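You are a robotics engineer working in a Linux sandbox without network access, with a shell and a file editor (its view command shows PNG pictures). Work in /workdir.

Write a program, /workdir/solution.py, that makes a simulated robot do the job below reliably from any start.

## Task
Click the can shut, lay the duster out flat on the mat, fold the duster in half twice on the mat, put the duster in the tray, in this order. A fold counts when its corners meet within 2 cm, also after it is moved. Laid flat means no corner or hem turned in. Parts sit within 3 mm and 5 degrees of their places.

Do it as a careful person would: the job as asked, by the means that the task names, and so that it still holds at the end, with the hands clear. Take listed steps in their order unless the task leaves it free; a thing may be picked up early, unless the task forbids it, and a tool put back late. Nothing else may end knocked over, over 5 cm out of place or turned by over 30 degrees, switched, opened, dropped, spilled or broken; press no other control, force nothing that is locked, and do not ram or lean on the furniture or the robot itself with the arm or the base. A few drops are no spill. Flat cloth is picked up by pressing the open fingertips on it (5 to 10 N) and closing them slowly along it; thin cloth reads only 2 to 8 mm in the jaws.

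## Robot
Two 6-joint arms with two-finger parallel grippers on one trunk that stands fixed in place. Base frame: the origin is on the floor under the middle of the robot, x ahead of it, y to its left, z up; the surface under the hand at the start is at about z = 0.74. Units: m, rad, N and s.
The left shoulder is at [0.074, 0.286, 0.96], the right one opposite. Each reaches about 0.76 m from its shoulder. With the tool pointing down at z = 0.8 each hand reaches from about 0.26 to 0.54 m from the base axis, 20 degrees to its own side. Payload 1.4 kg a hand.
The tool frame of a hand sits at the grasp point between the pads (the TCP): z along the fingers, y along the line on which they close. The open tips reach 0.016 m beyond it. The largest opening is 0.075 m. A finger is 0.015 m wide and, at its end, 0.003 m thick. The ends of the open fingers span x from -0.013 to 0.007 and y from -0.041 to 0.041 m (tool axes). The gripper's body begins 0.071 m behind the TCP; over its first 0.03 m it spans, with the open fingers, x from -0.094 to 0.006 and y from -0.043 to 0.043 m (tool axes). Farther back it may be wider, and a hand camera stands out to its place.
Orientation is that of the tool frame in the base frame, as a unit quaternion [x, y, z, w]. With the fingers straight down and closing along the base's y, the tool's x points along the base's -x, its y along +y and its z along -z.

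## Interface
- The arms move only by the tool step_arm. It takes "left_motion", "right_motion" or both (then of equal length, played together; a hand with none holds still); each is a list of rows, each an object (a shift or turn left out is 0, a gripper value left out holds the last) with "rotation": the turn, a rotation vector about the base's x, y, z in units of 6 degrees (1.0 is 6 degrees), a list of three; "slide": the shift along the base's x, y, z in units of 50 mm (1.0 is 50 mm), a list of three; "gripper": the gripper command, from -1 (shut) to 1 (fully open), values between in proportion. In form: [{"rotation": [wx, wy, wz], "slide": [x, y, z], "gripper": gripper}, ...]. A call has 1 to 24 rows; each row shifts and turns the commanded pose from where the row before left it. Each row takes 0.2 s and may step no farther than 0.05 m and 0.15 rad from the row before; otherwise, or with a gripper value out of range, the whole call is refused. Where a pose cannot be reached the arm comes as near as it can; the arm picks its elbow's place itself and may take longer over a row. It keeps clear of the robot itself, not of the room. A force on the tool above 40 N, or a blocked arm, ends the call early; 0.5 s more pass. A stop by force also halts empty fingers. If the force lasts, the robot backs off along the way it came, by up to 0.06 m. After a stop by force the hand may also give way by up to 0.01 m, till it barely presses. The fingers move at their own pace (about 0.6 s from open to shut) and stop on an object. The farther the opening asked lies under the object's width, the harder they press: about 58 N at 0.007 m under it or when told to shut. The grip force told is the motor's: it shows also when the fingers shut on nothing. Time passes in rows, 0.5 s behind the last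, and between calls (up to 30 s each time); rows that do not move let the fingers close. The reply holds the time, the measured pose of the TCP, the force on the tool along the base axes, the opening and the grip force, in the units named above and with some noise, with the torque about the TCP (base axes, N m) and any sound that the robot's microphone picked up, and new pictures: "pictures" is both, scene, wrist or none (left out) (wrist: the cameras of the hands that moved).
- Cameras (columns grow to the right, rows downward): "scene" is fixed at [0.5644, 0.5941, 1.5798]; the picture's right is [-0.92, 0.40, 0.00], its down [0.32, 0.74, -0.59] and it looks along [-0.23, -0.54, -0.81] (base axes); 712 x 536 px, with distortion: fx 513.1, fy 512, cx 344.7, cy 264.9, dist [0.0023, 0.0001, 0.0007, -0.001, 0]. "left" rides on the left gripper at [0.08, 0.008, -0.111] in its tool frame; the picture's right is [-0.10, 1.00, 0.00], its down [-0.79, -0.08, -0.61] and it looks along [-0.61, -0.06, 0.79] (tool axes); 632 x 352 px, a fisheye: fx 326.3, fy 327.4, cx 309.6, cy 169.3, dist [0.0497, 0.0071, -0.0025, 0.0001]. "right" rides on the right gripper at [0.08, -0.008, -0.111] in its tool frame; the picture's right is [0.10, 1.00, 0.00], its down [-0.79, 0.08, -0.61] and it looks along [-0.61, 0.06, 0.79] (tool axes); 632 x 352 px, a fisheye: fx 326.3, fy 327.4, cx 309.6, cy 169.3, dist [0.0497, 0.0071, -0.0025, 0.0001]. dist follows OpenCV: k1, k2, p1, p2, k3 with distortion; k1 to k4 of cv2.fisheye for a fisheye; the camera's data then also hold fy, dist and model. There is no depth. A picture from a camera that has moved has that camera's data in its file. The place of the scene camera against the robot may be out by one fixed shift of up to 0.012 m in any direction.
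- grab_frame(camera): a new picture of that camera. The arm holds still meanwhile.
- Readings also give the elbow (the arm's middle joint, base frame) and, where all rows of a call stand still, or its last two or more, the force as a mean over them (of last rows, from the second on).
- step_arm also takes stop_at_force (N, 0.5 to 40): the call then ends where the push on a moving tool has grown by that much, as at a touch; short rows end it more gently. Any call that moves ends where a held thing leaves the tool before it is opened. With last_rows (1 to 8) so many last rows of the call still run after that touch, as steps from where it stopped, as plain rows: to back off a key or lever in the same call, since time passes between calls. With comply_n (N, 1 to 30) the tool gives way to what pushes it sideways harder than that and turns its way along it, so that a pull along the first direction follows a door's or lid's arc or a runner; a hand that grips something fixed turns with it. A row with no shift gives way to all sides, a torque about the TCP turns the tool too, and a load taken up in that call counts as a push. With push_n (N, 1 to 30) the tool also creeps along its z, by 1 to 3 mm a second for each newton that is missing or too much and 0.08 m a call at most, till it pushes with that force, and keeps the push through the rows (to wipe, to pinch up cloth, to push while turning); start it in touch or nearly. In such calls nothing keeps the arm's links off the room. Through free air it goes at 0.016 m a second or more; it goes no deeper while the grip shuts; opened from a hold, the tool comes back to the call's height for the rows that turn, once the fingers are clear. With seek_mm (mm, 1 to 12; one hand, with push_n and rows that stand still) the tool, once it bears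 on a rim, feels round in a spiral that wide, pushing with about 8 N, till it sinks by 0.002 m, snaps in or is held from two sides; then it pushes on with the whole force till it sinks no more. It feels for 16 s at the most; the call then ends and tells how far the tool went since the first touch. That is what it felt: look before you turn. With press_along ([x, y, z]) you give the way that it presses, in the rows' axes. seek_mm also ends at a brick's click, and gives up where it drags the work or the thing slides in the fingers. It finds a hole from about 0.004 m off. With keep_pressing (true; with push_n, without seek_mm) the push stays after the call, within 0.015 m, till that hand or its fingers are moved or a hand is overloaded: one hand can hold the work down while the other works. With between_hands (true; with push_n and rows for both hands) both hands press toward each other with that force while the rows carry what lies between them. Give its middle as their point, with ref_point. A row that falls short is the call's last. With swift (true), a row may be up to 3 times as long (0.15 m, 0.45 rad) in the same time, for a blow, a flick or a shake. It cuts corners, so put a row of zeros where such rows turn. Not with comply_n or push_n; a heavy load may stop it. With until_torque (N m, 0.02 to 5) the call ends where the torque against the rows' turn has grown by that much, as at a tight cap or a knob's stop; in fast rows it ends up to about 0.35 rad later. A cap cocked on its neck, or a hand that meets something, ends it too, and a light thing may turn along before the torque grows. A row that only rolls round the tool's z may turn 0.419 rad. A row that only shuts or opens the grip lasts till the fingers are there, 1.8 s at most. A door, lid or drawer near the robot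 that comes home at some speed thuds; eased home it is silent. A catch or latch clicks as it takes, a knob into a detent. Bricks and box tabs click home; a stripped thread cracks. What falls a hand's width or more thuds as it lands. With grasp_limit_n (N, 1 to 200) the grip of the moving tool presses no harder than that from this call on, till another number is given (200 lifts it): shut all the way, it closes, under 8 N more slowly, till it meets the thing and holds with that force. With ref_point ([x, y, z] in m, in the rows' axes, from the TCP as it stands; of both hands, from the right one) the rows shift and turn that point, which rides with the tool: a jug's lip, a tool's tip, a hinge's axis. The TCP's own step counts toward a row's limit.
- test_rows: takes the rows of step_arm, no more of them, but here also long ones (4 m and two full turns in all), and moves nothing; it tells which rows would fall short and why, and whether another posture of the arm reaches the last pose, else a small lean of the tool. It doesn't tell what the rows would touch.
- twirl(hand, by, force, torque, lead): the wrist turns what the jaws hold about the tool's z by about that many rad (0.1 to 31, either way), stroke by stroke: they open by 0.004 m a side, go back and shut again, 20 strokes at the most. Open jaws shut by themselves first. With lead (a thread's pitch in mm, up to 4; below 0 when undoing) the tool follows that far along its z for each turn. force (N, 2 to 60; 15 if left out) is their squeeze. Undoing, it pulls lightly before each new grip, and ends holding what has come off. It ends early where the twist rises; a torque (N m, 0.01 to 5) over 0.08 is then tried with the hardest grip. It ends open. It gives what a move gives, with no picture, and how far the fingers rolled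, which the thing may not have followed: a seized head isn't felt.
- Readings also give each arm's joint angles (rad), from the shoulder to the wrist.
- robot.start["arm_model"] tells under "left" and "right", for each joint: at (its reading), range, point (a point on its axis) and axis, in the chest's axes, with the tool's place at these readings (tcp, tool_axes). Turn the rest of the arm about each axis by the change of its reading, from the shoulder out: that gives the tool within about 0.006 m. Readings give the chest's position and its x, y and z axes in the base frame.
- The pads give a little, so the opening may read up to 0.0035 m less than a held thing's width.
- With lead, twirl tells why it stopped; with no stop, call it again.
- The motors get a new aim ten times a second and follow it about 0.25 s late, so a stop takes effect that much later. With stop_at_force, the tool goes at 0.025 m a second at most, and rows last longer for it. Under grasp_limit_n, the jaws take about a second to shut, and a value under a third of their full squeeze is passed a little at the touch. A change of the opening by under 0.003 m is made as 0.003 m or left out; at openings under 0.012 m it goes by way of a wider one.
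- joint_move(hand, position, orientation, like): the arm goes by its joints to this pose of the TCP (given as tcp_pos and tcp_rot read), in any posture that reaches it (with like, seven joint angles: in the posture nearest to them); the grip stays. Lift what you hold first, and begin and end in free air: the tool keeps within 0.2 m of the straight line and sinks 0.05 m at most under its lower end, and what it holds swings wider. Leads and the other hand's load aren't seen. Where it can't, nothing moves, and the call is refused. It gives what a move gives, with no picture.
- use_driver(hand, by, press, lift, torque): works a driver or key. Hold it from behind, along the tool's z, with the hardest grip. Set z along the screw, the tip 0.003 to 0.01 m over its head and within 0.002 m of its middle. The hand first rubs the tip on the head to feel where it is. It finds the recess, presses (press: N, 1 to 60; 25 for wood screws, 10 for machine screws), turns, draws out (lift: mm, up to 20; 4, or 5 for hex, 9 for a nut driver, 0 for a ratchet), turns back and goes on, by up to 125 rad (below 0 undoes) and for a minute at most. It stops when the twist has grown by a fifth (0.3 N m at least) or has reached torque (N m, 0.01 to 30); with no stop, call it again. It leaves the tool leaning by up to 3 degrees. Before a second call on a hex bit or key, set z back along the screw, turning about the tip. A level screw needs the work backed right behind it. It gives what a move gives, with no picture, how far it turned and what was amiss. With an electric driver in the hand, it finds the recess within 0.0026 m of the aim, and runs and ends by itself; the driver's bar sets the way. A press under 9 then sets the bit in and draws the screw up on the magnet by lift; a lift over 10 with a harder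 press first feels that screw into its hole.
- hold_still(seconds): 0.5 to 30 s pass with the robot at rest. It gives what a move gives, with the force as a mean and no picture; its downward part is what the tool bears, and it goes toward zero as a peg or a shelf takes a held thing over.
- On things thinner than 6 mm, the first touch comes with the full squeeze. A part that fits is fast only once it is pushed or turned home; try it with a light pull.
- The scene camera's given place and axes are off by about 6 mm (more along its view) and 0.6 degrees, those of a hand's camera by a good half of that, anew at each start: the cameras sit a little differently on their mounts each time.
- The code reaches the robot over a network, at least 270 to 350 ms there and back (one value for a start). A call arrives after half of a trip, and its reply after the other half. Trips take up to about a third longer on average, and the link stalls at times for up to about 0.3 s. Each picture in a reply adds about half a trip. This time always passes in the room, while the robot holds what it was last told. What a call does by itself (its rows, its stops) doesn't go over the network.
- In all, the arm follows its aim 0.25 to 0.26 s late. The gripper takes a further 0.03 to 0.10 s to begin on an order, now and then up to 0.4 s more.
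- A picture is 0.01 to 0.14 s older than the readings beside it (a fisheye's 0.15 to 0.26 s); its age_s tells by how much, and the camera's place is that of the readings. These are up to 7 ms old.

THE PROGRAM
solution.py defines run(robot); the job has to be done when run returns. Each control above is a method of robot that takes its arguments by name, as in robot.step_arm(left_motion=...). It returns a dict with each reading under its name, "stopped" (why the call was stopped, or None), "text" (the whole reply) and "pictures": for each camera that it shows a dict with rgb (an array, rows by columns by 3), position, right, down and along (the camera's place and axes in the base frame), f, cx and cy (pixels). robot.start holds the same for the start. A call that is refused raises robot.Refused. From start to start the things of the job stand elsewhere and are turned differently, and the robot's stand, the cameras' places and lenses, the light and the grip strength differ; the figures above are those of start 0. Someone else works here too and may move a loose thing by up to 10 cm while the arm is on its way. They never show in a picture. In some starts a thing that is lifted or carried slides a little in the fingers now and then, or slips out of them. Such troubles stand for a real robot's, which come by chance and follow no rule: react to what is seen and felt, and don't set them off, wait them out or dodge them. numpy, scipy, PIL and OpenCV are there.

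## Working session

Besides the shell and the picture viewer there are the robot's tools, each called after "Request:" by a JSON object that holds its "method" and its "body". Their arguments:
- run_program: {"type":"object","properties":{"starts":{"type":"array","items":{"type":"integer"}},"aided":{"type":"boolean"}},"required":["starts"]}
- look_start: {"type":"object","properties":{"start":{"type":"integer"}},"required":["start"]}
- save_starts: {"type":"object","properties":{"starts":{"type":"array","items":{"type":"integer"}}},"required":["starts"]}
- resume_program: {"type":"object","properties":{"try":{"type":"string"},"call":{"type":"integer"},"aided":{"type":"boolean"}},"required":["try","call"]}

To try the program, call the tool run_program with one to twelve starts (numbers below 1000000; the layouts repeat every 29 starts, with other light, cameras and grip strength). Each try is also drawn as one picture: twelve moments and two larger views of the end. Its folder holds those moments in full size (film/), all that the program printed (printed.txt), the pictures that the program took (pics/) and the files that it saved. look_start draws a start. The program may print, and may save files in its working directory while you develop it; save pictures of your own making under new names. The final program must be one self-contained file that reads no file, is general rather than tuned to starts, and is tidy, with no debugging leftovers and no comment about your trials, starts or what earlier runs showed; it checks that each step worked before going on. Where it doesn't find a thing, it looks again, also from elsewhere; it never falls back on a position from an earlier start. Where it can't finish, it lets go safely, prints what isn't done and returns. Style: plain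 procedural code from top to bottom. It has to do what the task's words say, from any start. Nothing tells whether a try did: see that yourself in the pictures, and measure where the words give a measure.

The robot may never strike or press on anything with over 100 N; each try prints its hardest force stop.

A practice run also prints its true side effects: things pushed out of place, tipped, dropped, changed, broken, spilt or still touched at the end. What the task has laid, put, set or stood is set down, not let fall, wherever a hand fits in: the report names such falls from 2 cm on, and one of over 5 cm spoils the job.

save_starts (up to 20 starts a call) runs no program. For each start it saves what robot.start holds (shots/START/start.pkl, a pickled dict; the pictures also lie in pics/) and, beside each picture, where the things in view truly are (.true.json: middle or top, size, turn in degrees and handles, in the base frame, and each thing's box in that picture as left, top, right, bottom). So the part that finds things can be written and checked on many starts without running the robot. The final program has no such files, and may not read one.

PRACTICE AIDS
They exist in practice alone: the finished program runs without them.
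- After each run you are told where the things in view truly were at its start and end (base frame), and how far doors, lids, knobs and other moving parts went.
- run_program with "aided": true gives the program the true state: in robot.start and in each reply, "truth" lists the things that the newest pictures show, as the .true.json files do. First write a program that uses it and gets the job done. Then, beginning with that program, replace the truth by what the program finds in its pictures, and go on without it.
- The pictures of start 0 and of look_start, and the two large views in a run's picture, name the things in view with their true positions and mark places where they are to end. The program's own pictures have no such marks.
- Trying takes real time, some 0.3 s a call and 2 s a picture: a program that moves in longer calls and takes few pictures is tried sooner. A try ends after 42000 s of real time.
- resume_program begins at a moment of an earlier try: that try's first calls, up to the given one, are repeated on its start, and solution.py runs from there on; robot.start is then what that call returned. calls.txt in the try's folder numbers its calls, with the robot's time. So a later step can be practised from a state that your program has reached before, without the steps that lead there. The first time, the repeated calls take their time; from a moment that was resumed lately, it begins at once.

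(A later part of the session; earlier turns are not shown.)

```bash
cd /workdir/dev && cat cloth.py
```

```text
# ---------------------------------------------------------------- holding the duster

PRESS = {"push_n": 7, "press_along": [0, 0, -1]}
FIRM = dict(PRESS, push_n=12)
AWKWARD = 3.5
SPAN = 0.25


def obstacles(hand):
    """Posts on the can, the tray and the other hand."""
    other = OTHER[hand]
    return np.vstack([ring(S["can"], 0.03, 0.045), tray_posts(*S["tray"]), hand_points(*pose(other), opening(other))])


def facing(hand, xy, yaw, lean=0, width=0.04):
    """The cheapest way to stand on a point with the fingers facing about along yaw: its cost and the hand's turn."""
    p, posts, best = above(xy, 0.0), obstacles(hand), (np.inf, None)
    for off in (0, 15, -15, 30, -30, 45, -45):
        if abs(off) / 30 < best[0]:
            R = posed(hand, p, yaw + off, lean)[1]
            cost = (abs(off) / 30 + 4 * (1 + R[2, 2]) + 30 * max(0, 0.2 - margin(hand, p, R))
                    + 300 * max(0, 0.015 - clearance(hand_points(p, R, width), posts)))
            best = min(best, (cost, R), key=lambda choice: choice[0])
    return best


def tilted(R, way, degrees):
    """The hand's turn with its side toward this way raised."""
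    return rot(np.radians(degrees) * np.r_[way[1], -way[0], 0]) @ R


def pinch(hand, xy, R, width=0.04, level=0.008):
    """Press the open fingertips down, close them slowly and lift a little."""
    if not lower(hand, above(xy, level), R, widths={hand: width}):
        return False
    press([hand], width, 5, **PRESS)
    z, roll = height(hand), np.degrees(pose(hand)[1][2, 1]); off = (pose(hand)[0][:2] - xy) @ R[:2, :2] * 1000 #dbg
    shut([hand], 6, **PRESS)
    S["pinched"] = pose(hand)[0][:2]
    move({hand: (above(aim(hand)[0], 0.02), R)}, 0.012, rest=1)
    print(" pinch %s %s w %.0f roll %.1f/%.1f lean %.0f off %.0f %.0f z %.1f up %.0f o %.1f" % (hand, sys._getframe(1).f_code.co_name, width * 1000, np.degrees(R[2, 1]), roll, np.degrees(np.arcsin(-R[2, 0])), *off, z * 1000, height(hand) * 1000, opening(hand) * 1000)) #dbg
    return holding([hand]) and opening(hand) > 0.0012


def take_corner(hand, corner, bite):
    """Pinch a corner this far in from its tip, after a close look at it; a miss is followed by another kind of bite."""
    for deeper, width, tilt in ((0, 0.058, 0), (0.003, 0.045, 0), (0.004, 0.06, 2), (0.006, 0.06, -2)):
        cost, R = facing(hand, corner["point"], corner["inward"], width=width)
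        if cost > AWKWARD:
            continue
        parts = duster_borders(hover(hand, corner["point"], R, 0.07, width), corner["point"], 0.1)
        corner = outermost(parts, corner["inward"] + 180, corner["point"], 0.04)
        if corner is None:
            return False
        if pinch(hand, corner["point"] + (bite + deeper) * direction(corner["inward"]), tilted(R, R[:, 1], tilt), width):
            S["bite"][hand] = (S["pinched"] - corner["point"]) @ direction(corner["inward"])
            return True
    return False


def take_tip(hand, middle, tip):
    """Creep up on a tip that stands out of the heap till the fingers catch its very end."""
    outward = unit(tip - middle)
    for distance in (0.14, 0.06):
        cost, R = facing(hand, tip + 0.01 * outward, heading(-outward), 20)
        if cost > AWKWARD:
            return False
        border, sure = duster_border(hover(hand, tip, R, distance), tip, 0.12, 0.012)
        near = border[sure & (np.linalg.norm(border - tip, axis=1) < 0.3 * distance)]
        if not len(near):
            return False
        tip = near[np.argmax(near @ outward)]
    ahead = unit(-R[:2, 0])
    if not lower(hand, above(tip - 0.014 * ahead, 0.004), R):
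        return False
    for k in range(9):
        if shut([hand]) and opening(hand) > 0.0014:
            print(" crept", k, opening(hand)) #dbg
            return True
        grip([hand], [0.04])
        settle({hand: (above(tip + (0.005 * k - 0.009) * ahead, 0.004), R)}, 0, 1)
    return False


def side_by_side(middle, face, span, level, toe=35):
    """Poses for both hands, level and turned toward each other."""
    return {hand: reaching(hand, above(middle + side * span / 2 * direction(face + 90), level), tool(face - side * toe))
            for hand, side in SIDE.items()}


def sweep(start, face, span, stops, toe=35, **options):
    """Carry both hands side by side through stops: each a way ahead of the start and a height. True if both still hold."""
    paths, last = {hand: [] for hand in HANDS}, {hand: aim(hand) for hand in HANDS}
    for ahead, level in stops:
        goals = side_by_side(start + ahead * direction(face), face, span, level, toe)
        rows = max(len(line(hand, last[hand], goals[hand], 0.025)) for hand in HANDS)
        for hand in HANDS:
            paths[hand] += line(hand, last[hand], goals[hand], rows=rows)
        last = goals
    play({hand: path + [None] * 2 for hand, path in paths.items()}, **options)
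    return holding(HANDS)


def carry(hand, start, way, yaw, stops, **options):
    """Take one hand through stops: each a way from the start and a height."""
    path, last = [], aim(hand)
    for ahead, level in stops:
        goal = reaching(hand, *posed(hand, above(start + ahead * way, level), yaw))
        path, last = path + line(hand, last, goal, 0.018), goal
    return play({hand: path + [None] * 2}, **options)


def release(hands, width=0.016):
    grip(hands, [width] * 3)
    move({hand: reaching(hand, aim(hand)[0] - 0.06 * aim(hand)[1][:, 2], aim(hand)[1]) for hand in hands}, 0.015)


def stand(goals, width):
    """Bring the hands just over these poses, ready to press down."""
    travel({hand: (p + 0.035 * UP, R) for hand, (p, R) in goals.items()}, 0.08, {hand: width for hand in goals})
    return settle({hand: (p + 0.025 * UP, R) for hand, (p, R) in goals.items()}, 0.004, loose=0.012)


def pat(hand, spot, yaw):
    """Press a place that stands up flat with the shut fingers."""
    if stand({hand: posed(hand, above(spot, 0.015), yaw)}, 0):
        press([hand], 0, 12, **FIRM)
    shift([hand], 0.08 * UP, 0.02)


def iron(hand, hem, outward):
    """Smooth the duster toward a place on its hem: one finger pins it down and the other strokes outward as the hand opens."""
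    way, gaps = direction(outward), np.linspace(0, 0.072, 9)[1:]
    pin = above(hem - 0.066 * way, 0.003)
    yaw = heading(pin - shoulder(hand))
    if stand({hand: (pin, tilted(posed(hand, pin, yaw + wrap(outward + 90 - yaw, 180), most=40)[1], way, 3.5))}, 0) and press([hand], 0, 9, **PRESS):
        p, R = aim(hand)
        play({hand: [(p + np.r_[gap / 2 * way, 0.025 * gap], R) for gap in gaps] + [None]}, {hand: gaps}, **PRESS)
    move({hand: (above(pose(hand)[0], 0.06), aim(hand)[1])}, 0.02)


def spread(corners):
    """Undo the pinch at corners: stand astride the ridge that it left and open the fingers."""
    spots = {hand: c["point"] + 0.03 * direction(c["inward"]) for hand, c in corners.items()}
    turns = {hand: facing(hand, spots[hand], c["inward"], width=0.05) for hand, c in corners.items()}
    goals = {hand: (above(spots[hand], 0.003), R) for hand, (cost, R) in turns.items() if cost < AWKWARD}
    if goals:
        if stand(goals, 0.02):
            press(goals, 0.02, 9, **PRESS)
            grip(goals, [0.03, 0.04] + [0.05] * 4, **PRESS)
        shift(goals, 0.08 * UP, 0.02)


def set_down():
    """Lower what the hands still hold of the duster, let go of it and draw the hands back."""
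    hands = [hand for hand in HANDS if holding([hand])]
    if hands:
        move({hand: reaching(hand, above(aim(hand)[0], 0.015), aim(hand)[1]) for hand in hands}, 0.025, rest=1)
        release(hands)
    park()


# ---------------------------------------------------------------- laying the duster flat

def near_edge():
    return max(S["mat"][0] - S["mat"][3] + 0.02, 0.245)


def between_hands():
    return (aim("left")[0] + aim("right")[0])[:2] / 2


def find_duster(level=0.003):
    """With the hands out of the way, the duster's outline from the scene picture, or else from a hand's camera."""
    set_down()
    centre, view = S["mat"][:2], look()
    can, score = find_disc(view, LID, S["can"], 0.15, 0.045)
    S["can"] = can if score > 0.35 else S["can"]
    border, sure = duster_border(view, centre + [0.02, 0], 0.48, level)
    for hand, spot in (("right", (0.05, -0.22)), ("left", (0, 0)), ("right", (0, -0.4)), ("left", (0, 0.3))):
        if area_of(border) > 0.06 and sure.mean() > 0.5:
            break
        seen = duster_border(overlook(hand, centre + spot), centre + spot, 0.3, level)
        border, sure = max((border, sure), seen, key=lambda found: area_of(found[0]))
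        park([hand])
    return border, sure


def take_two(four):
    """Take the two near corners of a duster that lies mostly open."""
    face = heading(four[3]["tip"] - four[0]["tip"]) - 90
    return abs(wrap(face)) < 40 and all(take_corner(hand, dict(corner, inward=face - 45 * SIDE[hand]), 0.004)
                                        for hand, corner in (("right", four[0]), ("left", four[3])))


def take_one(border, sure, attempt):
    """Take a corner that lies clear, or else a tip of the heap, or else its middle; gives the hand that holds it."""
    middle = border.mean(0)
    corners = [(facing(hand, c["tip"], c["inward"])[0] + SIDE[hand] - 10 * min(c["hems"]), hand, c)
               for c in corners_of(border, sure) if c["clean"] and area_of(border) > 0.55 for hand in HANDS]
    for _, hand, corner in sorted(corners, key=lambda choice: choice[0])[:2]:
        if take_corner(hand, corner, 0.008):
            return hand
        park()
    hand = min(HANDS, key=lambda hand: length(middle - shoulder(hand)[:2]) + (0.12, 0.12, -0.02)[attempt % 3] * SIDE[hand])
    seen = duster_border(overlook(hand, middle, 0.2), middle, 0.19, 0.015)[0] if area_of(border) < 0.33 else border
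    if area_of(seen) < 0.06:
        return None
    middle = (seen.min(0) + seen.max(0)) / 2
    for turn in np.roll([-135, 180, -90, 135], -attempt)[:3]:
        if take_tip(hand, middle, seen[np.argmax(seen @ direction(turn * -SIDE[hand]))]):
            return hand
    cost, R = facing(hand, middle, heading(middle - shoulder(hand)[:2]))
    travel({hand: (above(middle, 0.08), R)}, 0.1, {hand: 0.04})
    return hand if cost < AWKWARD and pinch(hand, middle, R, level=0.03) else None


def trail(hand, start, way, yaw, stops):
    """Let the duster hang from one hand, then draw it onto the mat so that its lowest point, a corner, trails behind."""
    move({hand: reaching(hand, above(aim(hand)[0], max(0.2, height(hand))), aim(hand)[1])}, 0.03)
    move({hand: posed(hand, above((start + aim(hand)[0][:2]) / 2, 0.42), yaw, 30, 70)}, 0.03)
    move({hand: posed(hand, above(start, 0.43), yaw, 30, 70)}, 0.03, rest=4)
    report(" hang") #dbg
    for along, level in stops:
        move({hand: posed(hand, above(start + along * direction(way), level), yaw, 20, 70)}, 0.025)
    return holding([hand])


def regrip(hand):
    """Lay the duster down away from the robot and take the corner that trails with the right hand."""
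    start = np.array([0.3, min(S["mat"][1] - 0.05, 0.11)])
    trail(hand, start, 0, heading(start + [0.15, 0] - shoulder(hand)[:2]), [(0.0, 0.39), (0.08, 0.31), (0.25, 0.13), (0.3, 0.04)])
    tail = outermost([find_duster()], 180)
    print(" regrip", tail and (tail["tip"], round(tail["angle"]), tail["hems"])) #dbg
    return tail is not None and take_corner("right", tail, 0.008)


def take_hem(least):
    """Trail the duster from the right hand and, if it is long enough, take a hem near the trailing corner with the left."""
    start = np.array([S["mat"][0] / 2 + 0.19, min(S["mat"][1] + 0.13, 0.265)])
    if not trail("right", start, -100, 70, [(0.0, 0.39), (0.1, 0.32), (0.31, 0.13)]):
        return False
    spot, held = start - [0, 0.01], pose("right")[0][:2]
    parts = duster_borders(hover("left", spot, posed("left", above(spot, 0.1), -80)[1], 0.17), spot, 0.19)
    tail = outermost(parts, 80)
    print(" tail", tail and (tail["tip"], round(tail["angle"]), tail["hems"], round(length(tail["point"] - held), 3))) #dbg
    if tail is None or length(tail["point"] - held) < least:
        return False
    side = 0 if tail["hems"][1] < 0.05 < tail["hems"][0] else 1
    border = np.vstack([border for border, _ in parts])
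    spot = border[np.argmin(np.linalg.norm(border - tail["point"] - 0.06 * tail["ways"][side], axis=1))]
    inward = direction(heading(spot - tail["point"]) + (90, -90)[side])
    cost, R = facing("left", spot, heading(held - spot))
    if cost > AWKWARD:
        return False
    travel({"left": (above(spot + 0.012 * inward, 0.04), R)}, 0.06, {"left": 0.04})
    return any(pinch("left", spot + bite * inward, tilted(R, R[:, 1] * (R[:2, 1] @ inward), tilt))
               for bite, tilt in ((0.008, 3), (0.024, 0), (0.012, 5)))


def take_neighbour():
    """Hang the duster between a corner and the far hem, lay the corner that hangs lowest on the mat and take it instead of the hem."""
    start = np.array([near_edge(), S["mat"][1]])
    sweep(start, 0, 0.26, [(0.06, 0.2)], 60)
    sweep(start, 0, 0.3, [(0.0, 0.27)], 60)
    if not sweep(start, 0, 0.3, [(0.0, 0.24), (0.1, 0.17), (0.27, 0.05)], 50):
        return False
    move({"left": reaching("left", aim("left")[0] - 0.03 * UP, aim("left")[1])}, 0.015, rest=1)
    grip(["left"], [0.02, 0.04, 0.04])
    spot, held = start + [0.07, 0], pose("right")[0][:2]
    corner = outermost(duster_borders(hover("left", spot, posed("left", above(spot, 0.1), -30)[1], 0.16), spot, 0.19), 170)
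    print(" next", corner and (corner["tip"], round(corner["angle"]), corner["hems"], round(length(corner["tip"] - held), 3))); report(" wedge") #dbg
    return corner is not None and length(corner["point"] - held) > 0.17 and take_corner("left", corner, 0.008)


def open_out(hand):
    """From any hold on the duster, work on till the hands hold two neighbouring corners."""
    for least in (0.27, 0.2):
        if hand == "right" and take_hem(least):
            return take_neighbour()
        park([OTHER[hand]])
        if not (holding([hand]) and regrip(hand)):
            return False
        hand = "right"
    return False


def lay_out(span):
    """Let the duster hang from two corners far out, then draw it flat onto the mat toward the robot."""
    start = np.array([max(S["mat"][0] - S["mat"][3] + 0.025, 0.266), S["mat"][1] + 0.005])
    far = next((ahead for ahead in np.arange(0.38, 0.28, -0.01)
                if min(margin(hand, *goal) for hand, goal in side_by_side(start + [ahead, 0], 0, span, 0.3).items()) > 0.15), 0.28)
    sweep(between_hands(), 0, span - 0.025, [(0.03, 0.15)])
    if sweep(start, 0, span - 0.01, [(far - 0.27, 0.32)]):
        sweep(start, 0, span, [(far, 0.3), (far - 0.01, 0.25), (far - 0.15, 0.17), (0.13, 0.095)])
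        sweep(start, 0, span + 0.018, [(0.06, 0.04), (0.0, 0.012)])


def best_side(four, sides, stuck):
    """The side to hang the duster from, counted from the near one: it has true corners, and the duster is short across it."""
    faults = [abs(sides[k] - HEM + 0.007) + 0.5 * (sides[k - 1] + sides[k - 3])
              + sum(0.0003 * min(abs(c["angle"] - 90), 40) for c in (four[k - 1], four[k])) for k in range(4)]
    print(" faults", (np.array(faults) - 0.29) * 1000) #dbg
    return int(np.argmin(np.add(faults, [0.2 if stuck else -0.02, 0.008, 1, 0])))


def steer(four, by):
    """Press on two opposite corners and steer the duster to the mat's middle, turning it by this angle."""
    right, left = (four[k + (by < -20)]["point"] for k in (0, 2))
    middle, goal = (right + left) / 2, np.array([max(S["mat"][0] - 0.02, 0.402), S["mat"][1]])
    radius, paths = length(left - right) / 2 - 0.045, {hand: [] for hand in HANDS}
    for t in np.linspace(0, 1, 17):
        for hand, side in SIDE.items():
            spot = middle + t * (goal - middle) + side * radius * direction(heading(left - right) + t * by)
            paths[hand].append(reaching(hand, above(spot, 0.0), tool((t - 0.5) * by - 15 * side)))
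    going = stand({hand: paths[hand][0] for hand in HANDS}, 0) and press(HANDS, 0, 10, **PRESS)
    for k in range(1, 17, 4):
        going = going and play({hand: [(np.r_[p[:2], aim(hand)[0][2]], R) for p, R in paths[hand][k:k + 4]] for hand in HANDS}, **PRESS)
    shift(HANDS, 0.08 * UP, 0.02)


def lies_flat(border, least):
    """Whether an outline is that of the whole duster on the mat, with no corner or hem turned in."""
    four, sides = four_corners(border)
    across = [length(four[k]["point"] - four[k + 2]["point"]) for k in (0, 1)]
    print("flat? %.3f" % area_of(border), sides, np.array(across), [(round(c["angle"]), round(c["blunt"] * 1000)) for c in four], "%.3f" % beyond_mat(border)); report(" truly t=%.0f" % S["reply"]["time"]) #dbg
    return (area_of(border) > least and sides.min() > 0.26 and min(across) > 0.388 and beyond_mat(border) < 0.006
            and all(c["blunt"] < 0.008 and c["angle"] < 110 for c in four[1:3]))


def lay_flat():
    """Work the duster open till it lies flat on the mat within both hands' reach; gives its corners, or None."""
    passes, before, laid, pinched = 0, 0.0, 0, False
    for attempt in range(12):
        if S["reply"]["time"] > LIMIT: return None #dbg
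        border, sure = find_duster()
        if pinched and area_of(border) > 0.8:
            lies_flat(border, 0.9) #dbg
            four, _ = four_corners(border)
            spread({"right": four[0], "left": four[3]})
            border, sure = find_duster()
        if not len(border):
            continue
        (four, sides), pinched = four_corners(border), False
        flat = lies_flat(border, max(0.895, 0.935 - 0.01 * laid))
        if area_of(border) > min(0.42 + 0.1 * passes, 0.8) and sides.max() > 0.25:
            side = 0 if flat else best_side(four, sides, area_of(border) < before + 0.3 * (0.95 - before))
            by = wrap(90 - heading(four[side - 1]["tip"] - four[side]["tip"]))
            print(" side", "NRFL"[side], round(by)) #dbg
            if abs(by) > 30 or min(four[0]["point"][0], four[3]["point"][0]) < 0.232:
                steer(four, np.clip(by, -100, 100))
                four, sides = four_corners(find_duster()[0])
                report(" turned") #dbg
            elif flat:
                return four
            passes, before = passes + 1, 0.0 if side else area_of(border)
            if not flat and 0.18 < sides[0] < 0.33 and take_two(four):
                laid, pinched = laid + 1, True
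                lay_out(np.clip(sides[0], 0.245, 0.265))
        else:
            passes, before = 0, 0.0
            hand = take_one(border, sure, attempt)
            if hand and open_out(hand):
                laid, pinched = laid + 1, True
                lay_out(0.258)
    return None
```

```bash
cd /workdir/dev && cat fold.py main.py dbg.py e44.py e46.py
```

```text
# ---------------------------------------------------------------- folding

LAYER = 0.00095


def lower_corner(view, hand, face):
    """The corner of the lower layer on this hand's side, or None."""
    side, held = SIDE[hand], on_plane(view, project(view, pose(hand)[0]))[0]
    tips = [c for c in corners_in(view, pose(hand)[0][:2], 0.14) if abs(wrap(c["inward"] - face + 45 * side)) < 30
            and 60 < c["angle"] < 125 and min(c["hems"]) > 0.02 and length(c["point"] - held) > 0.022]
    print(" lower", hand, [(c["tip"], round(c["angle"]), round(c["blunt"] * 1000)) for c in tips]) #dbg
    return min(tips, key=lambda c: c["tip"] @ direction(face - 45 * side))["tip"] if tips else None


def lay_half(start):
    """Let the duster hang free and lay its lower half on the mat; gives the lower corners, or None."""
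    sweep(start, 0, SPAN, [(-0.035, V["hang"])])
    sweep(start, 0, SPAN, V["path"] + [(0.215, 0.09), (0.14, 0.075)])
    tips = {}
    for ahead in (0.08, 0.05, 0.02):
        if not sweep(start, 0, SPAN, [(ahead, 0.04)], pictures="wrist"):
            break
        for hand, view in views().items():
            tip = lower_corner(view, hand, 0)
            if tip is not None:
                tips[hand] = tip
        if len(tips) == 2:
            return tips
    return None


def fold_once(four):
    """Hang the duster from two corners, lay its lower half on the mat and bring the held corners back onto the other two."""
    if not take_two(four):
        return False
    start = np.array([max(0.305, S["mat"][0] - S["mat"][3] + 0.035), S["mat"][1]])
    for _ in range(4):
        if not sweep(between_hands(), 0, SPAN, [(0.06, 0.15), (0.08, V["hang"])]):
            return False
        tips = lay_half(start)
        if tips:
            across, aside = tips["left"] - tips["right"], (tips["left"] + tips["right"])[1] / 2 - S["mat"][1]
            print(" half x %.3f aside %.0f across %.0f turn %.0f" % ((tips["left"] + tips["right"])[0] / 2, aside * 1000, length(across) * 1000, heading(across) - 90)) #dbg
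            if length(across) > HEM - 0.014 and abs(aside) + 0.25 * abs(across[0]) < 0.028:
                break
            start[1] = np.clip(start[1] - 0.7 * aside, S["mat"][1] - 0.03, S["mat"][1] + 0.03)
    else:
        return False
    face = heading(across) - 90
    inward = {hand: face - 45 * side for hand, side in SIDE.items()}
    spots = {hand: tips[hand] + (S["bite"][hand] + 0.001) * direction(inward[hand]) for hand in HANDS}
    middle = (spots["left"] + spots["right"]) / 2
    sweep(middle, face, SPAN, [(0.012, 0.03), (0.002, 0.014)])
    settle({hand: (above(spots[hand], 0.008), aim(hand)[1]) for hand in HANDS}, 0.003, 2)
    print(" placed", [np.round((pose(hand)[0] - above(spots[hand], 0)) * 1000) for hand in HANDS], S["bite"]) #dbg
    release(HANDS)
    pairs("released") #dbg
    for hand in HANDS: peek(hand, "released", tips[hand], inward[hand]) #dbg
    if V["finish"]:
        spread({hand: {"point": tips[hand], "inward": inward[hand]} for hand in HANDS})
    else:
        for hand in HANDS:
            iron(hand, tips[hand] + 0.018 * direction(face), face + 90 * SIDE[hand])
    for hand in HANDS: peek(hand, "once", tips[hand], inward[hand]) #dbg
    return True


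def find_strip():
    """The middles of the right and left ends of the duster, if it lies folded once on the mat."""
    border, sure = find_duster()
    four, sides = four_corners(border)
    print("strip? %.3f" % area_of(border), sides, four and [(round(c["angle"]), round(c["blunt"] * 1000)) for c in four]); pairs(" truly") #dbg
    if not (0.44 < area_of(border) < 0.54 and sides[::2].min() > 0.265 and np.abs(sides[1::2] - HEM / 2 + 0.006).max() < 0.02 and beyond_mat(border) < 0.01):
        return None
    return (four[0]["tip"] + four[1]["tip"]) / 2, (four[2]["tip"] + four[3]["tip"]) / 2


def find_end(spot, inward, yaw):
    """Look at an end of the folded duster from above; gives its right and left corners, seen from outside, or None."""
    view = hover("left", spot - 0.035 * direction(yaw), posed("left", above(spot, 0.1), yaw)[1], 0.13, OPEN)
    ends = []
    for side in (-1, 1):
        near = spot + side * HEM / 4 * direction(inward + 90)
        tips = [c["tip"] for c in corners_in(view, spot, 0.14, 0.004) if abs(wrap(c["inward"] - inward + 45 * side)) < 30
                and 55 < c["angle"] < 125 and max(c["hems"]) > 0.02 and length(c["tip"] - near) < 0.03]
        ends.append(min(tips, key=lambda tip: tip @ direction(inward - 45 * side), default=near))
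    print(" end", ends) #dbg
    return ends


def scoop(hand, spot, yaw, step, width):
    """One finger pins the layers down; the other slides along the mat and pushes their edges up into a ridge against it."""
    way = direction(yaw - 90)
    middle = spot + (width / 2 - 0.006) * way
    upright = posed(hand, above(middle, 0), yaw, most=40)[1]

    def astride(gap):
        return tilted(upright, way, np.degrees(step / max(gap + 0.003, 0.025)) + 1.1)

    travel({hand: (above(middle - 0.006 * way, 0.046), astride(width))}, 0.06, {hand: width})
    if not (lower(hand, above(middle, 0.011), astride(width)) and press([hand], width, 7, **FIRM)):
        return False
    film(hand, "r%.1f" % np.degrees(pose(hand)[1][2, 1])); trace = ["slid %.0f" % (length(middle - pose(hand)[0][:2]) * 1000)] #dbg
    middle = pose(hand)[0][:2]
    for gap in np.linspace(width, 0, 6)[1:]:
        ahead = middle + (width - max(gap, 0.006)) / 2 * way - pose(hand)[0][:2]
        goal = aim(hand)[0] + np.r_[ahead, 0], astride(gap) @ pose(hand)[1].T @ aim(hand)[1]
        if not play({hand: line(hand, aim(hand), goal, rows=2)}, {hand: [gap + width / 10, gap]}, **FIRM):
            grip([hand], [opening(hand)] * 4, **FIRM)
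            trace.append("STOP") #dbg
        trace.append("%.1f/%.0f/%.0f" % (np.degrees(abs(pose(hand)[1][2, 1]) - abs(astride(gap)[2, 1])), (middle + (width - opening(hand)) / 2 * way - pose(hand)[0][:2]) @ way * 1000, S["reply"][hand + "_wrist_force"][2])) #dbg
    shut([hand], 1)
    print(" scoop", *trace, "o %.1f" % (opening(hand) * 1000)); film(hand, "o%.1f" % (opening(hand) * 1000)) #dbg
    return holding([hand])


def let_go(hand, way):
    """Open the fingers, nudge the ridge that they held over toward the hem and rise."""
    grip([hand], [0.02, 0.03, 0.03, 0.03])
    shift([hand], np.r_[0.02 * way, 0.0], 0.01)
    shift([hand], 0.05 * UP)


def lift_clear(hand, way, yaw, corner):
    """Lift what was scooped up off a corner's place; if a layer stays lying there, lay the rest back."""
    start = pose(hand)[0][:2]
    carry(hand, start, way, yaw, [(0.025, 0.03), (0.06, 0.055)], pictures="wrist")
    _, log, seen = overhead(hand_view(hand), corner, 0.008, 0.002, 0.002)
    print(" behind %.2f seen %.2f" % (colour(log, "yellow").mean(), seen.mean())); film(hand, "lift"); pairs("lifted") #dbg
    if holding([hand]) and (colour(log, "yellow") & seen).mean() < 0.4:
        return True
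    carry(hand, start, way, yaw, [(0.025, 0.03), (0.0, 0.014)])
    let_go(hand, -way)
    iron(hand, start - 0.045 * way, heading(-way))
    return False


def fold_again(right, left, attempt):
    """Scoop up the strip's left end, carry it over onto the right end and smooth its hem out."""
    hand, face, width = "left", heading(left - right), (V["wide"], 0.056, 0.046)[attempt]
    (d, c), (b, a) = find_end(left, face + 180, face - 90), find_end(right, face, face - 90)
    yaw, way, spot = heading(c - d), unit(a - d), d + (0.42, 0.3, 0.5)[attempt] * (c - d)
    if not (scoop(hand, spot, yaw, 2 * LAYER, width) and lift_clear(hand, way, yaw, d + 0.025 * direction(yaw - 45))):
        return False
    start, yaw = spot + (width - 0.012) * direction(yaw - 90), 2 * heading(way) + 180 - yaw
    far = (d + a - 2 * start) @ way
    carry(hand, start, way, yaw, [(0.11, 0.07), (far - 0.06, 0.055), (far - 0.015, 0.022)])
    settle({hand: (above(start + far * way, 0.014), aim(hand)[1])}, 0.002, 2)
    film(hand, "coming"); pairs("coming") #dbg
    let_go(hand, way)
    for share in (0.55, 0.2):
        iron(hand, a + share * (b - a), heading(way))
    peek("right", "twice", a, face - 45) #dbg
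    return True


def find_square():
    """The corner where the duster's four corners lie, if it lies folded twice on the mat."""
    border, sure = find_duster()
    four, sides = four_corners(border)
    print("square? %.3f" % area_of(border), sides, four and [(round(c["angle"]), round(c["blunt"] * 1000)) for c in four]); pairs(" truly") #dbg
    return four if 0.21 < area_of(border) < 0.3 and np.abs(sides - HEM / 2).max() < 0.025 else None


def stow(four, attempt):
    """Take the folded duster by its closed left side, so that its corners stay untouched, and draw it over the rim into the tray."""
    hand, width = "left", (V["swide"], 0.056, 0.046)[attempt]
    face, spot = heading(four[2]["tip"] - four[3]["tip"]), (four[2]["tip"] + four[3]["tip"]) / 2
    if V["crease"]: iron(hand, spot + 0.005 * direction(face + 90), face + 90); pairs("creased") #dbg
    near, far = find_end(spot, face - 90, face)
    face, spot = heading(far - near), (near + far) / 2
    if not scoop(hand, spot, face, V["step"], width):
        return False
    pairs("scooped") #dbg
    start = pose(hand)[0][:2]
    carry(hand, start, direction(face + 90), face, [(-0.01, 0.03), (0.0, V["high"]), (0.05, V["high"])])
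    film(hand, "lift"); pairs("lifted") #dbg
    middle, face = S["tray"][0], wrap(S["tray"][1], 90)
    way = direction(face + 90)
    carry(hand, middle, way, face, [(-0.16, V["high"]), (-0.06, V["high"])])
    film(hand, "rim"); pairs("rim") #dbg
    if not holding([hand]):
        return False
    carry(hand, middle, way, face, [(-0.02, 0.05), (0.015, 0.025), (0.04, 0.012), (0.04 - V["back"], 0.008)])
    pairs("down") #dbg
    let_go(hand, way)
    pairs("open") #dbg
    iron(hand, middle + 0.07 * way, face + 90)
    peek(hand, "tray", middle + HEM / 8 ** 0.5 * direction(face - 135), face + 45) #dbg
    return True


def lies_in_tray():
    """Whether the duster lies in the tray as a small square."""
    set_down()
    middle, turn = S["tray"]
    border, _ = duster_border(overlook("left", middle, 0.2), middle, 0.19, 0.01)
    _, sides = four_corners(border, turn)
    print("tray? %.3f" % area_of(border), sides, len(border) and (border.min(0) + border.max(0)) / 2 - middle); pairs("stowed") #dbg
    return 0.21 < area_of(border) < 0.3 and np.abs(sides - HEM / 2).max() < 0.025


# ---------------------------------------------------------------- the job

def fold_and_stow():
    """One go at the duster, from however it lies; gives the number of its steps that are then done."""
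    four = lay_flat()
    mark("flat %s" % bool(four)) #dbg
    if four is None:
        return 0
    if not fold_once(four):
        return 1
    for attempt in range(3):
        ends = find_strip()
        mark("once") #dbg
        if ends is None or fold_again(*ends, attempt):
            break
    for attempt in range(3):
        four = find_square()
        mark("twice") #dbg
        if four is None:
            return 1
        if stow(four, attempt):
            return 3 if lies_in_tray() else 1
    return 2


def do_job():
    """Gives the number of steps done."""
    if not (survey() and close_can()):
        return 0
    mark("can") #dbg
    done = 0
    for _ in range(ROUNDS):
        slide_can()
        park()
        clear_mat()
        mark("tray") #dbg
        if "tray" in S:
            done = fold_and_stow()
        set_down()
        if done == 3:
            break
    if "tray_home" in S and done == 3:
        move_tray(lambda tray: S["tray_home"], np.zeros((0, 3)), 0.015)
        pairs("home") #dbg
    return 1 + done


def run(robot):
    steps = ["click the can shut", "lay the duster out flat", "fold the duster in half twice", "put the duster in the tray"]
    begin(robot)
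    setup() #dbg
    done = do_job()
    print("Not done: " + ", ".join(steps[done:]) + "." if steps[done:] else "The job is done.")
import time, pickle, os
np.set_printoptions(precision=3, suppress=True, linewidth=170)
T0 = time.time()
def truth(name="duster"):
    for cam in ("scene", "right", "left"):
        g = S["robot"].grab_frame(camera=cam); r = [t for t in g["truth"] if t["name"] == name]
        if cam == "scene": LAST[:] = [g["pictures"][cam]]
        if r: return r[0]
    return {"centre": None}
def frame():
    m = np.array([t for t in S["robot"].start["truth"] if t["name"] == "mat"][0]["top"]) if "off" not in S else None
    if m is not None: S["off"] = m
    return lambda p: np.r_[S["mat"][:2], 0] + (np.array(p) - S["off"] * [1, 1, 0]) @ rot([0, 0, S["mat"][2]]).T
def cloth(tag=""):
    t = truth(); c = frame()(t["own_corners"])
    d = [round(float(np.linalg.norm(c[i] - c[j])), 3) for i, j in [(0, 1), (1, 2), (2, 3), (3, 0), (0, 2), (1, 3)]]
    print("%.0f" % S["reply"]["time"], tag, c.round(3).tolist(), t["lies_open"], t["top_z"], d)
    return c
def show(tag, hands=HANDS):
    r = S["reply"]
    print("%.0f %s" % (r["time"], tag), *["%s p%s aim%s f%s o%.4f" % (h[0], pose(h)[0], aim(h)[0], r[h + "_wrist_force"], r[h + "_opening"]) for h in hands], (r["stopped"] or "")[24:90])
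def keep():
    pickle.dump({k: v for k, v in S.items() if k not in ("robot", "reply")}, open("state.pkl", "wb"))
def restore(robot, name):
    begin(robot); a = S["aim"]
    S.update(pickle.load(open("/workdir/runs/%s/state.pkl" % name, "rb"))); [restart(h) for h in HANDS]
def both(x,yc,w,h,yaw=25,step=0.025,least=15,**o):
    move({hd: posed(hd,above((x,yc+w/2*SIDE[hd]),h),-yaw*SIDE[hd],least,65) for hd in HANDS},step,**o)
def note(tag):
    c = frame()(truth()["own_corners"]); 
    print("%.0f"%S["reply"]["time"], tag, (c*100).round(0).astype(int).tolist(), *["%s%s %.1f"%(h[0],(pose(h)[0]*100).round(0).astype(int).tolist(),opening(h)*1000) for h in HANDS if opening(h)<0.03])
    return c
def dists(c): return [round(length(c[i]-c[j])*100) for i,j in [(0,1),(1,2),(2,3),(3,0),(0,2),(1,3)]]
def startno(): return int(os.getcwd().split('start')[-1])
def true_corners(): return frame()(truth()['own_corners'])
def report(tag):
    t=truth(); c=frame()(t['own_corners']); print(tag,'open %.2f top %.3f'%(t['lies_open'],t['top_z']),dists(c)); return c,frame()(t['centre']),t['lies_open']
import sys
_play=play
def play(paths,widths=None,**o):
    ok=_play(paths,widths,**o); r=S['reply']; f=sys._getframe(1); names=[]
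    while f and len(names)<3:
        if f.f_code.co_name not in ('move','shift','grip','<genexpr>'): names.append(f.f_code.co_name)
        f=f.f_back
    with open('log.txt','a') as out:
        print('%.0f'%r['time'],'<'.join(names[:2]),*['%s %s d%s y%.0f p%.0f r%.1f f%s o%.1f'%(h[0],np.round((pose(h)[0]-TABLE*UP)*1000).astype(int),np.round((aim(h)[0]-pose(h)[0])*1000).astype(int),heading(pose(h)[1][:,1])-90,np.degrees(np.arcsin(-pose(h)[1][2,0])),np.degrees(np.arcsin(pose(h)[1][2,1])),np.round(r[h+'_wrist_force']).astype(int),opening(h)*1000) for h in paths],'STOP '+r['stopped'][:110] if r['stopped'] else '',r.get('heard') or '',*[l[:150] for l in r['text'].split('\n') if not l.startswith(('left_','right_','left joints','right joints','time','chest','stopped','heard')) and 'picture' not in l and l.strip()],file=out)
    return ok
def pairs(tag):
    t=truth(); c=frame()(t['own_corners']); print(tag,'open %.2f top %.3f'%(t['lies_open'],t['top_z']),((c-TABLE*UP)*1000).round().astype(int).tolist(),[round(length(c[i]-c[j])*1000) for i,j in [(0,1),(1,2),(2,3),(3,0),(0,2),(1,3)]]); return c
import builtins
def print(*a,file=None):
    if file is not None: return builtins.print(*a,file=file)
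    with open('notes.txt','a') as out: builtins.print(*a,file=out)
LAST=[]; COUNT=[0]
def shot(tag):
    v=make_view('scene',S['reply'],LAST[0]); size=315; c=S['mat'][:2]+[-0.01,0.03]; g=np.linspace(0.25,-0.25,size); X,Y=np.meshgrid(c[0]+g,c[1]+g,indexing='ij')
    px=project(v,np.c_[X.ravel(),Y.ravel(),np.full(X.size,TABLE+0.003)]).reshape(size,size,2); COUNT[0]+=1
    cv2.imwrite('s%03d_%s.jpg'%(COUNT[0],tag.strip().replace(' ','_').replace('?','')),sample(v['rgb'],px)[:,:,::-1]); return COUNT[0]
def report(tag):
    t=truth(); c=frame()(t['own_corners']); print('#%d'%shot('%s %.2f'%(tag,t['lies_open'])),tag.strip(),'%.2f'%t['lies_open'],dists(c),'z',np.round((c[:,2]-TABLE)*100).astype(int)); return c
def pairs(tag):
    t=truth(); c=frame()(t['own_corners']); print('#%d'%shot(tag),tag.strip(),'%.2f'%t['lies_open'],((c-TABLE*UP)*1000).round().astype(int).tolist(),sorted(round(length(c[i]-c[j])*1000) for i,j in [(0,1),(1,2),(2,3),(3,0),(0,2),(1,3)])); return c
def mark(tag):
    print('== %s t=%.0f'%(tag,S['reply']['time'])); keep()
def film(hand,tag):
    im=(S['reply'] if hand in S['reply'].get('pictures',{}) else S['robot'].grab_frame(camera=hand))['pictures'][hand]['rgb'][::-1,::-1,::-1]; COUNT[0]+=1; cv2.imwrite('w%03d_%s.jpg'%(COUNT[0],tag),im)
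def pairs(tag):
    t=truth(); c=frame()(t['own_corners']); c=c[np.argsort(c[:,1])]
    print('#%d'%shot(tag),tag.strip(),'%.2f'%t['lies_open'],((c-TABLE*UP)*1000).round().astype(int).tolist(),[d for d in sorted(round(length(c[i]-c[j])*1000) for i,j in [(0,1),(1,2),(2,3),(3,0),(0,2),(1,3)]) if d<200][-2:]); return c
def pop_queue():
    L=open('/workdir/dev/queue.txt').read().strip().split('\n'); open('/workdir/dev/queue.txt','w').write('\n'.join(L[1:]+L[:1])); return eval(L[0])
def peek(hand, tag, tip, inward):
    v = hover(hand, tip + 0.015 * direction(inward), posed(hand, above(tip, 0.06), inward)[1], 0.06, OPEN); c = pairs(tag + hand[0])
    pickle.dump(({k: x for k, x in v.items() if k != "log"}, {k: x for k, x in S.items() if k in ("error", "tip", "mat", "white", "tray")}, c, tip, inward), open("p%03d_%s.pkl" % (COUNT[0], tag), "wb"))
V={}; LIMIT=800; ROUNDS=1
def setup():
    n=[2,3,4,6,7,8,10,12,13,15,19,21].index(startno())
    V.update(hang=0.345, path=([(-0.035,0.26),(0.045,0.19)],[(-0.03,0.3),(0.0,0.25),(0.06,0.185)])[n%2], wide=0.046, swide=0.056, along=(0.03,0.05)[n%2], finish=n//2%2); print(V)
V={}; LIMIT=9999; ROUNDS=1
def setup(): pass
def run(robot):
    restore(robot, "080_start%d" % startno()); V.update(pop_queue()); print(V); FIRM["push_n"]=V["push"]
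    S["tray"]=(np.array([0.442,0.479]),0.0)
    stow(find_square(), 0)
```

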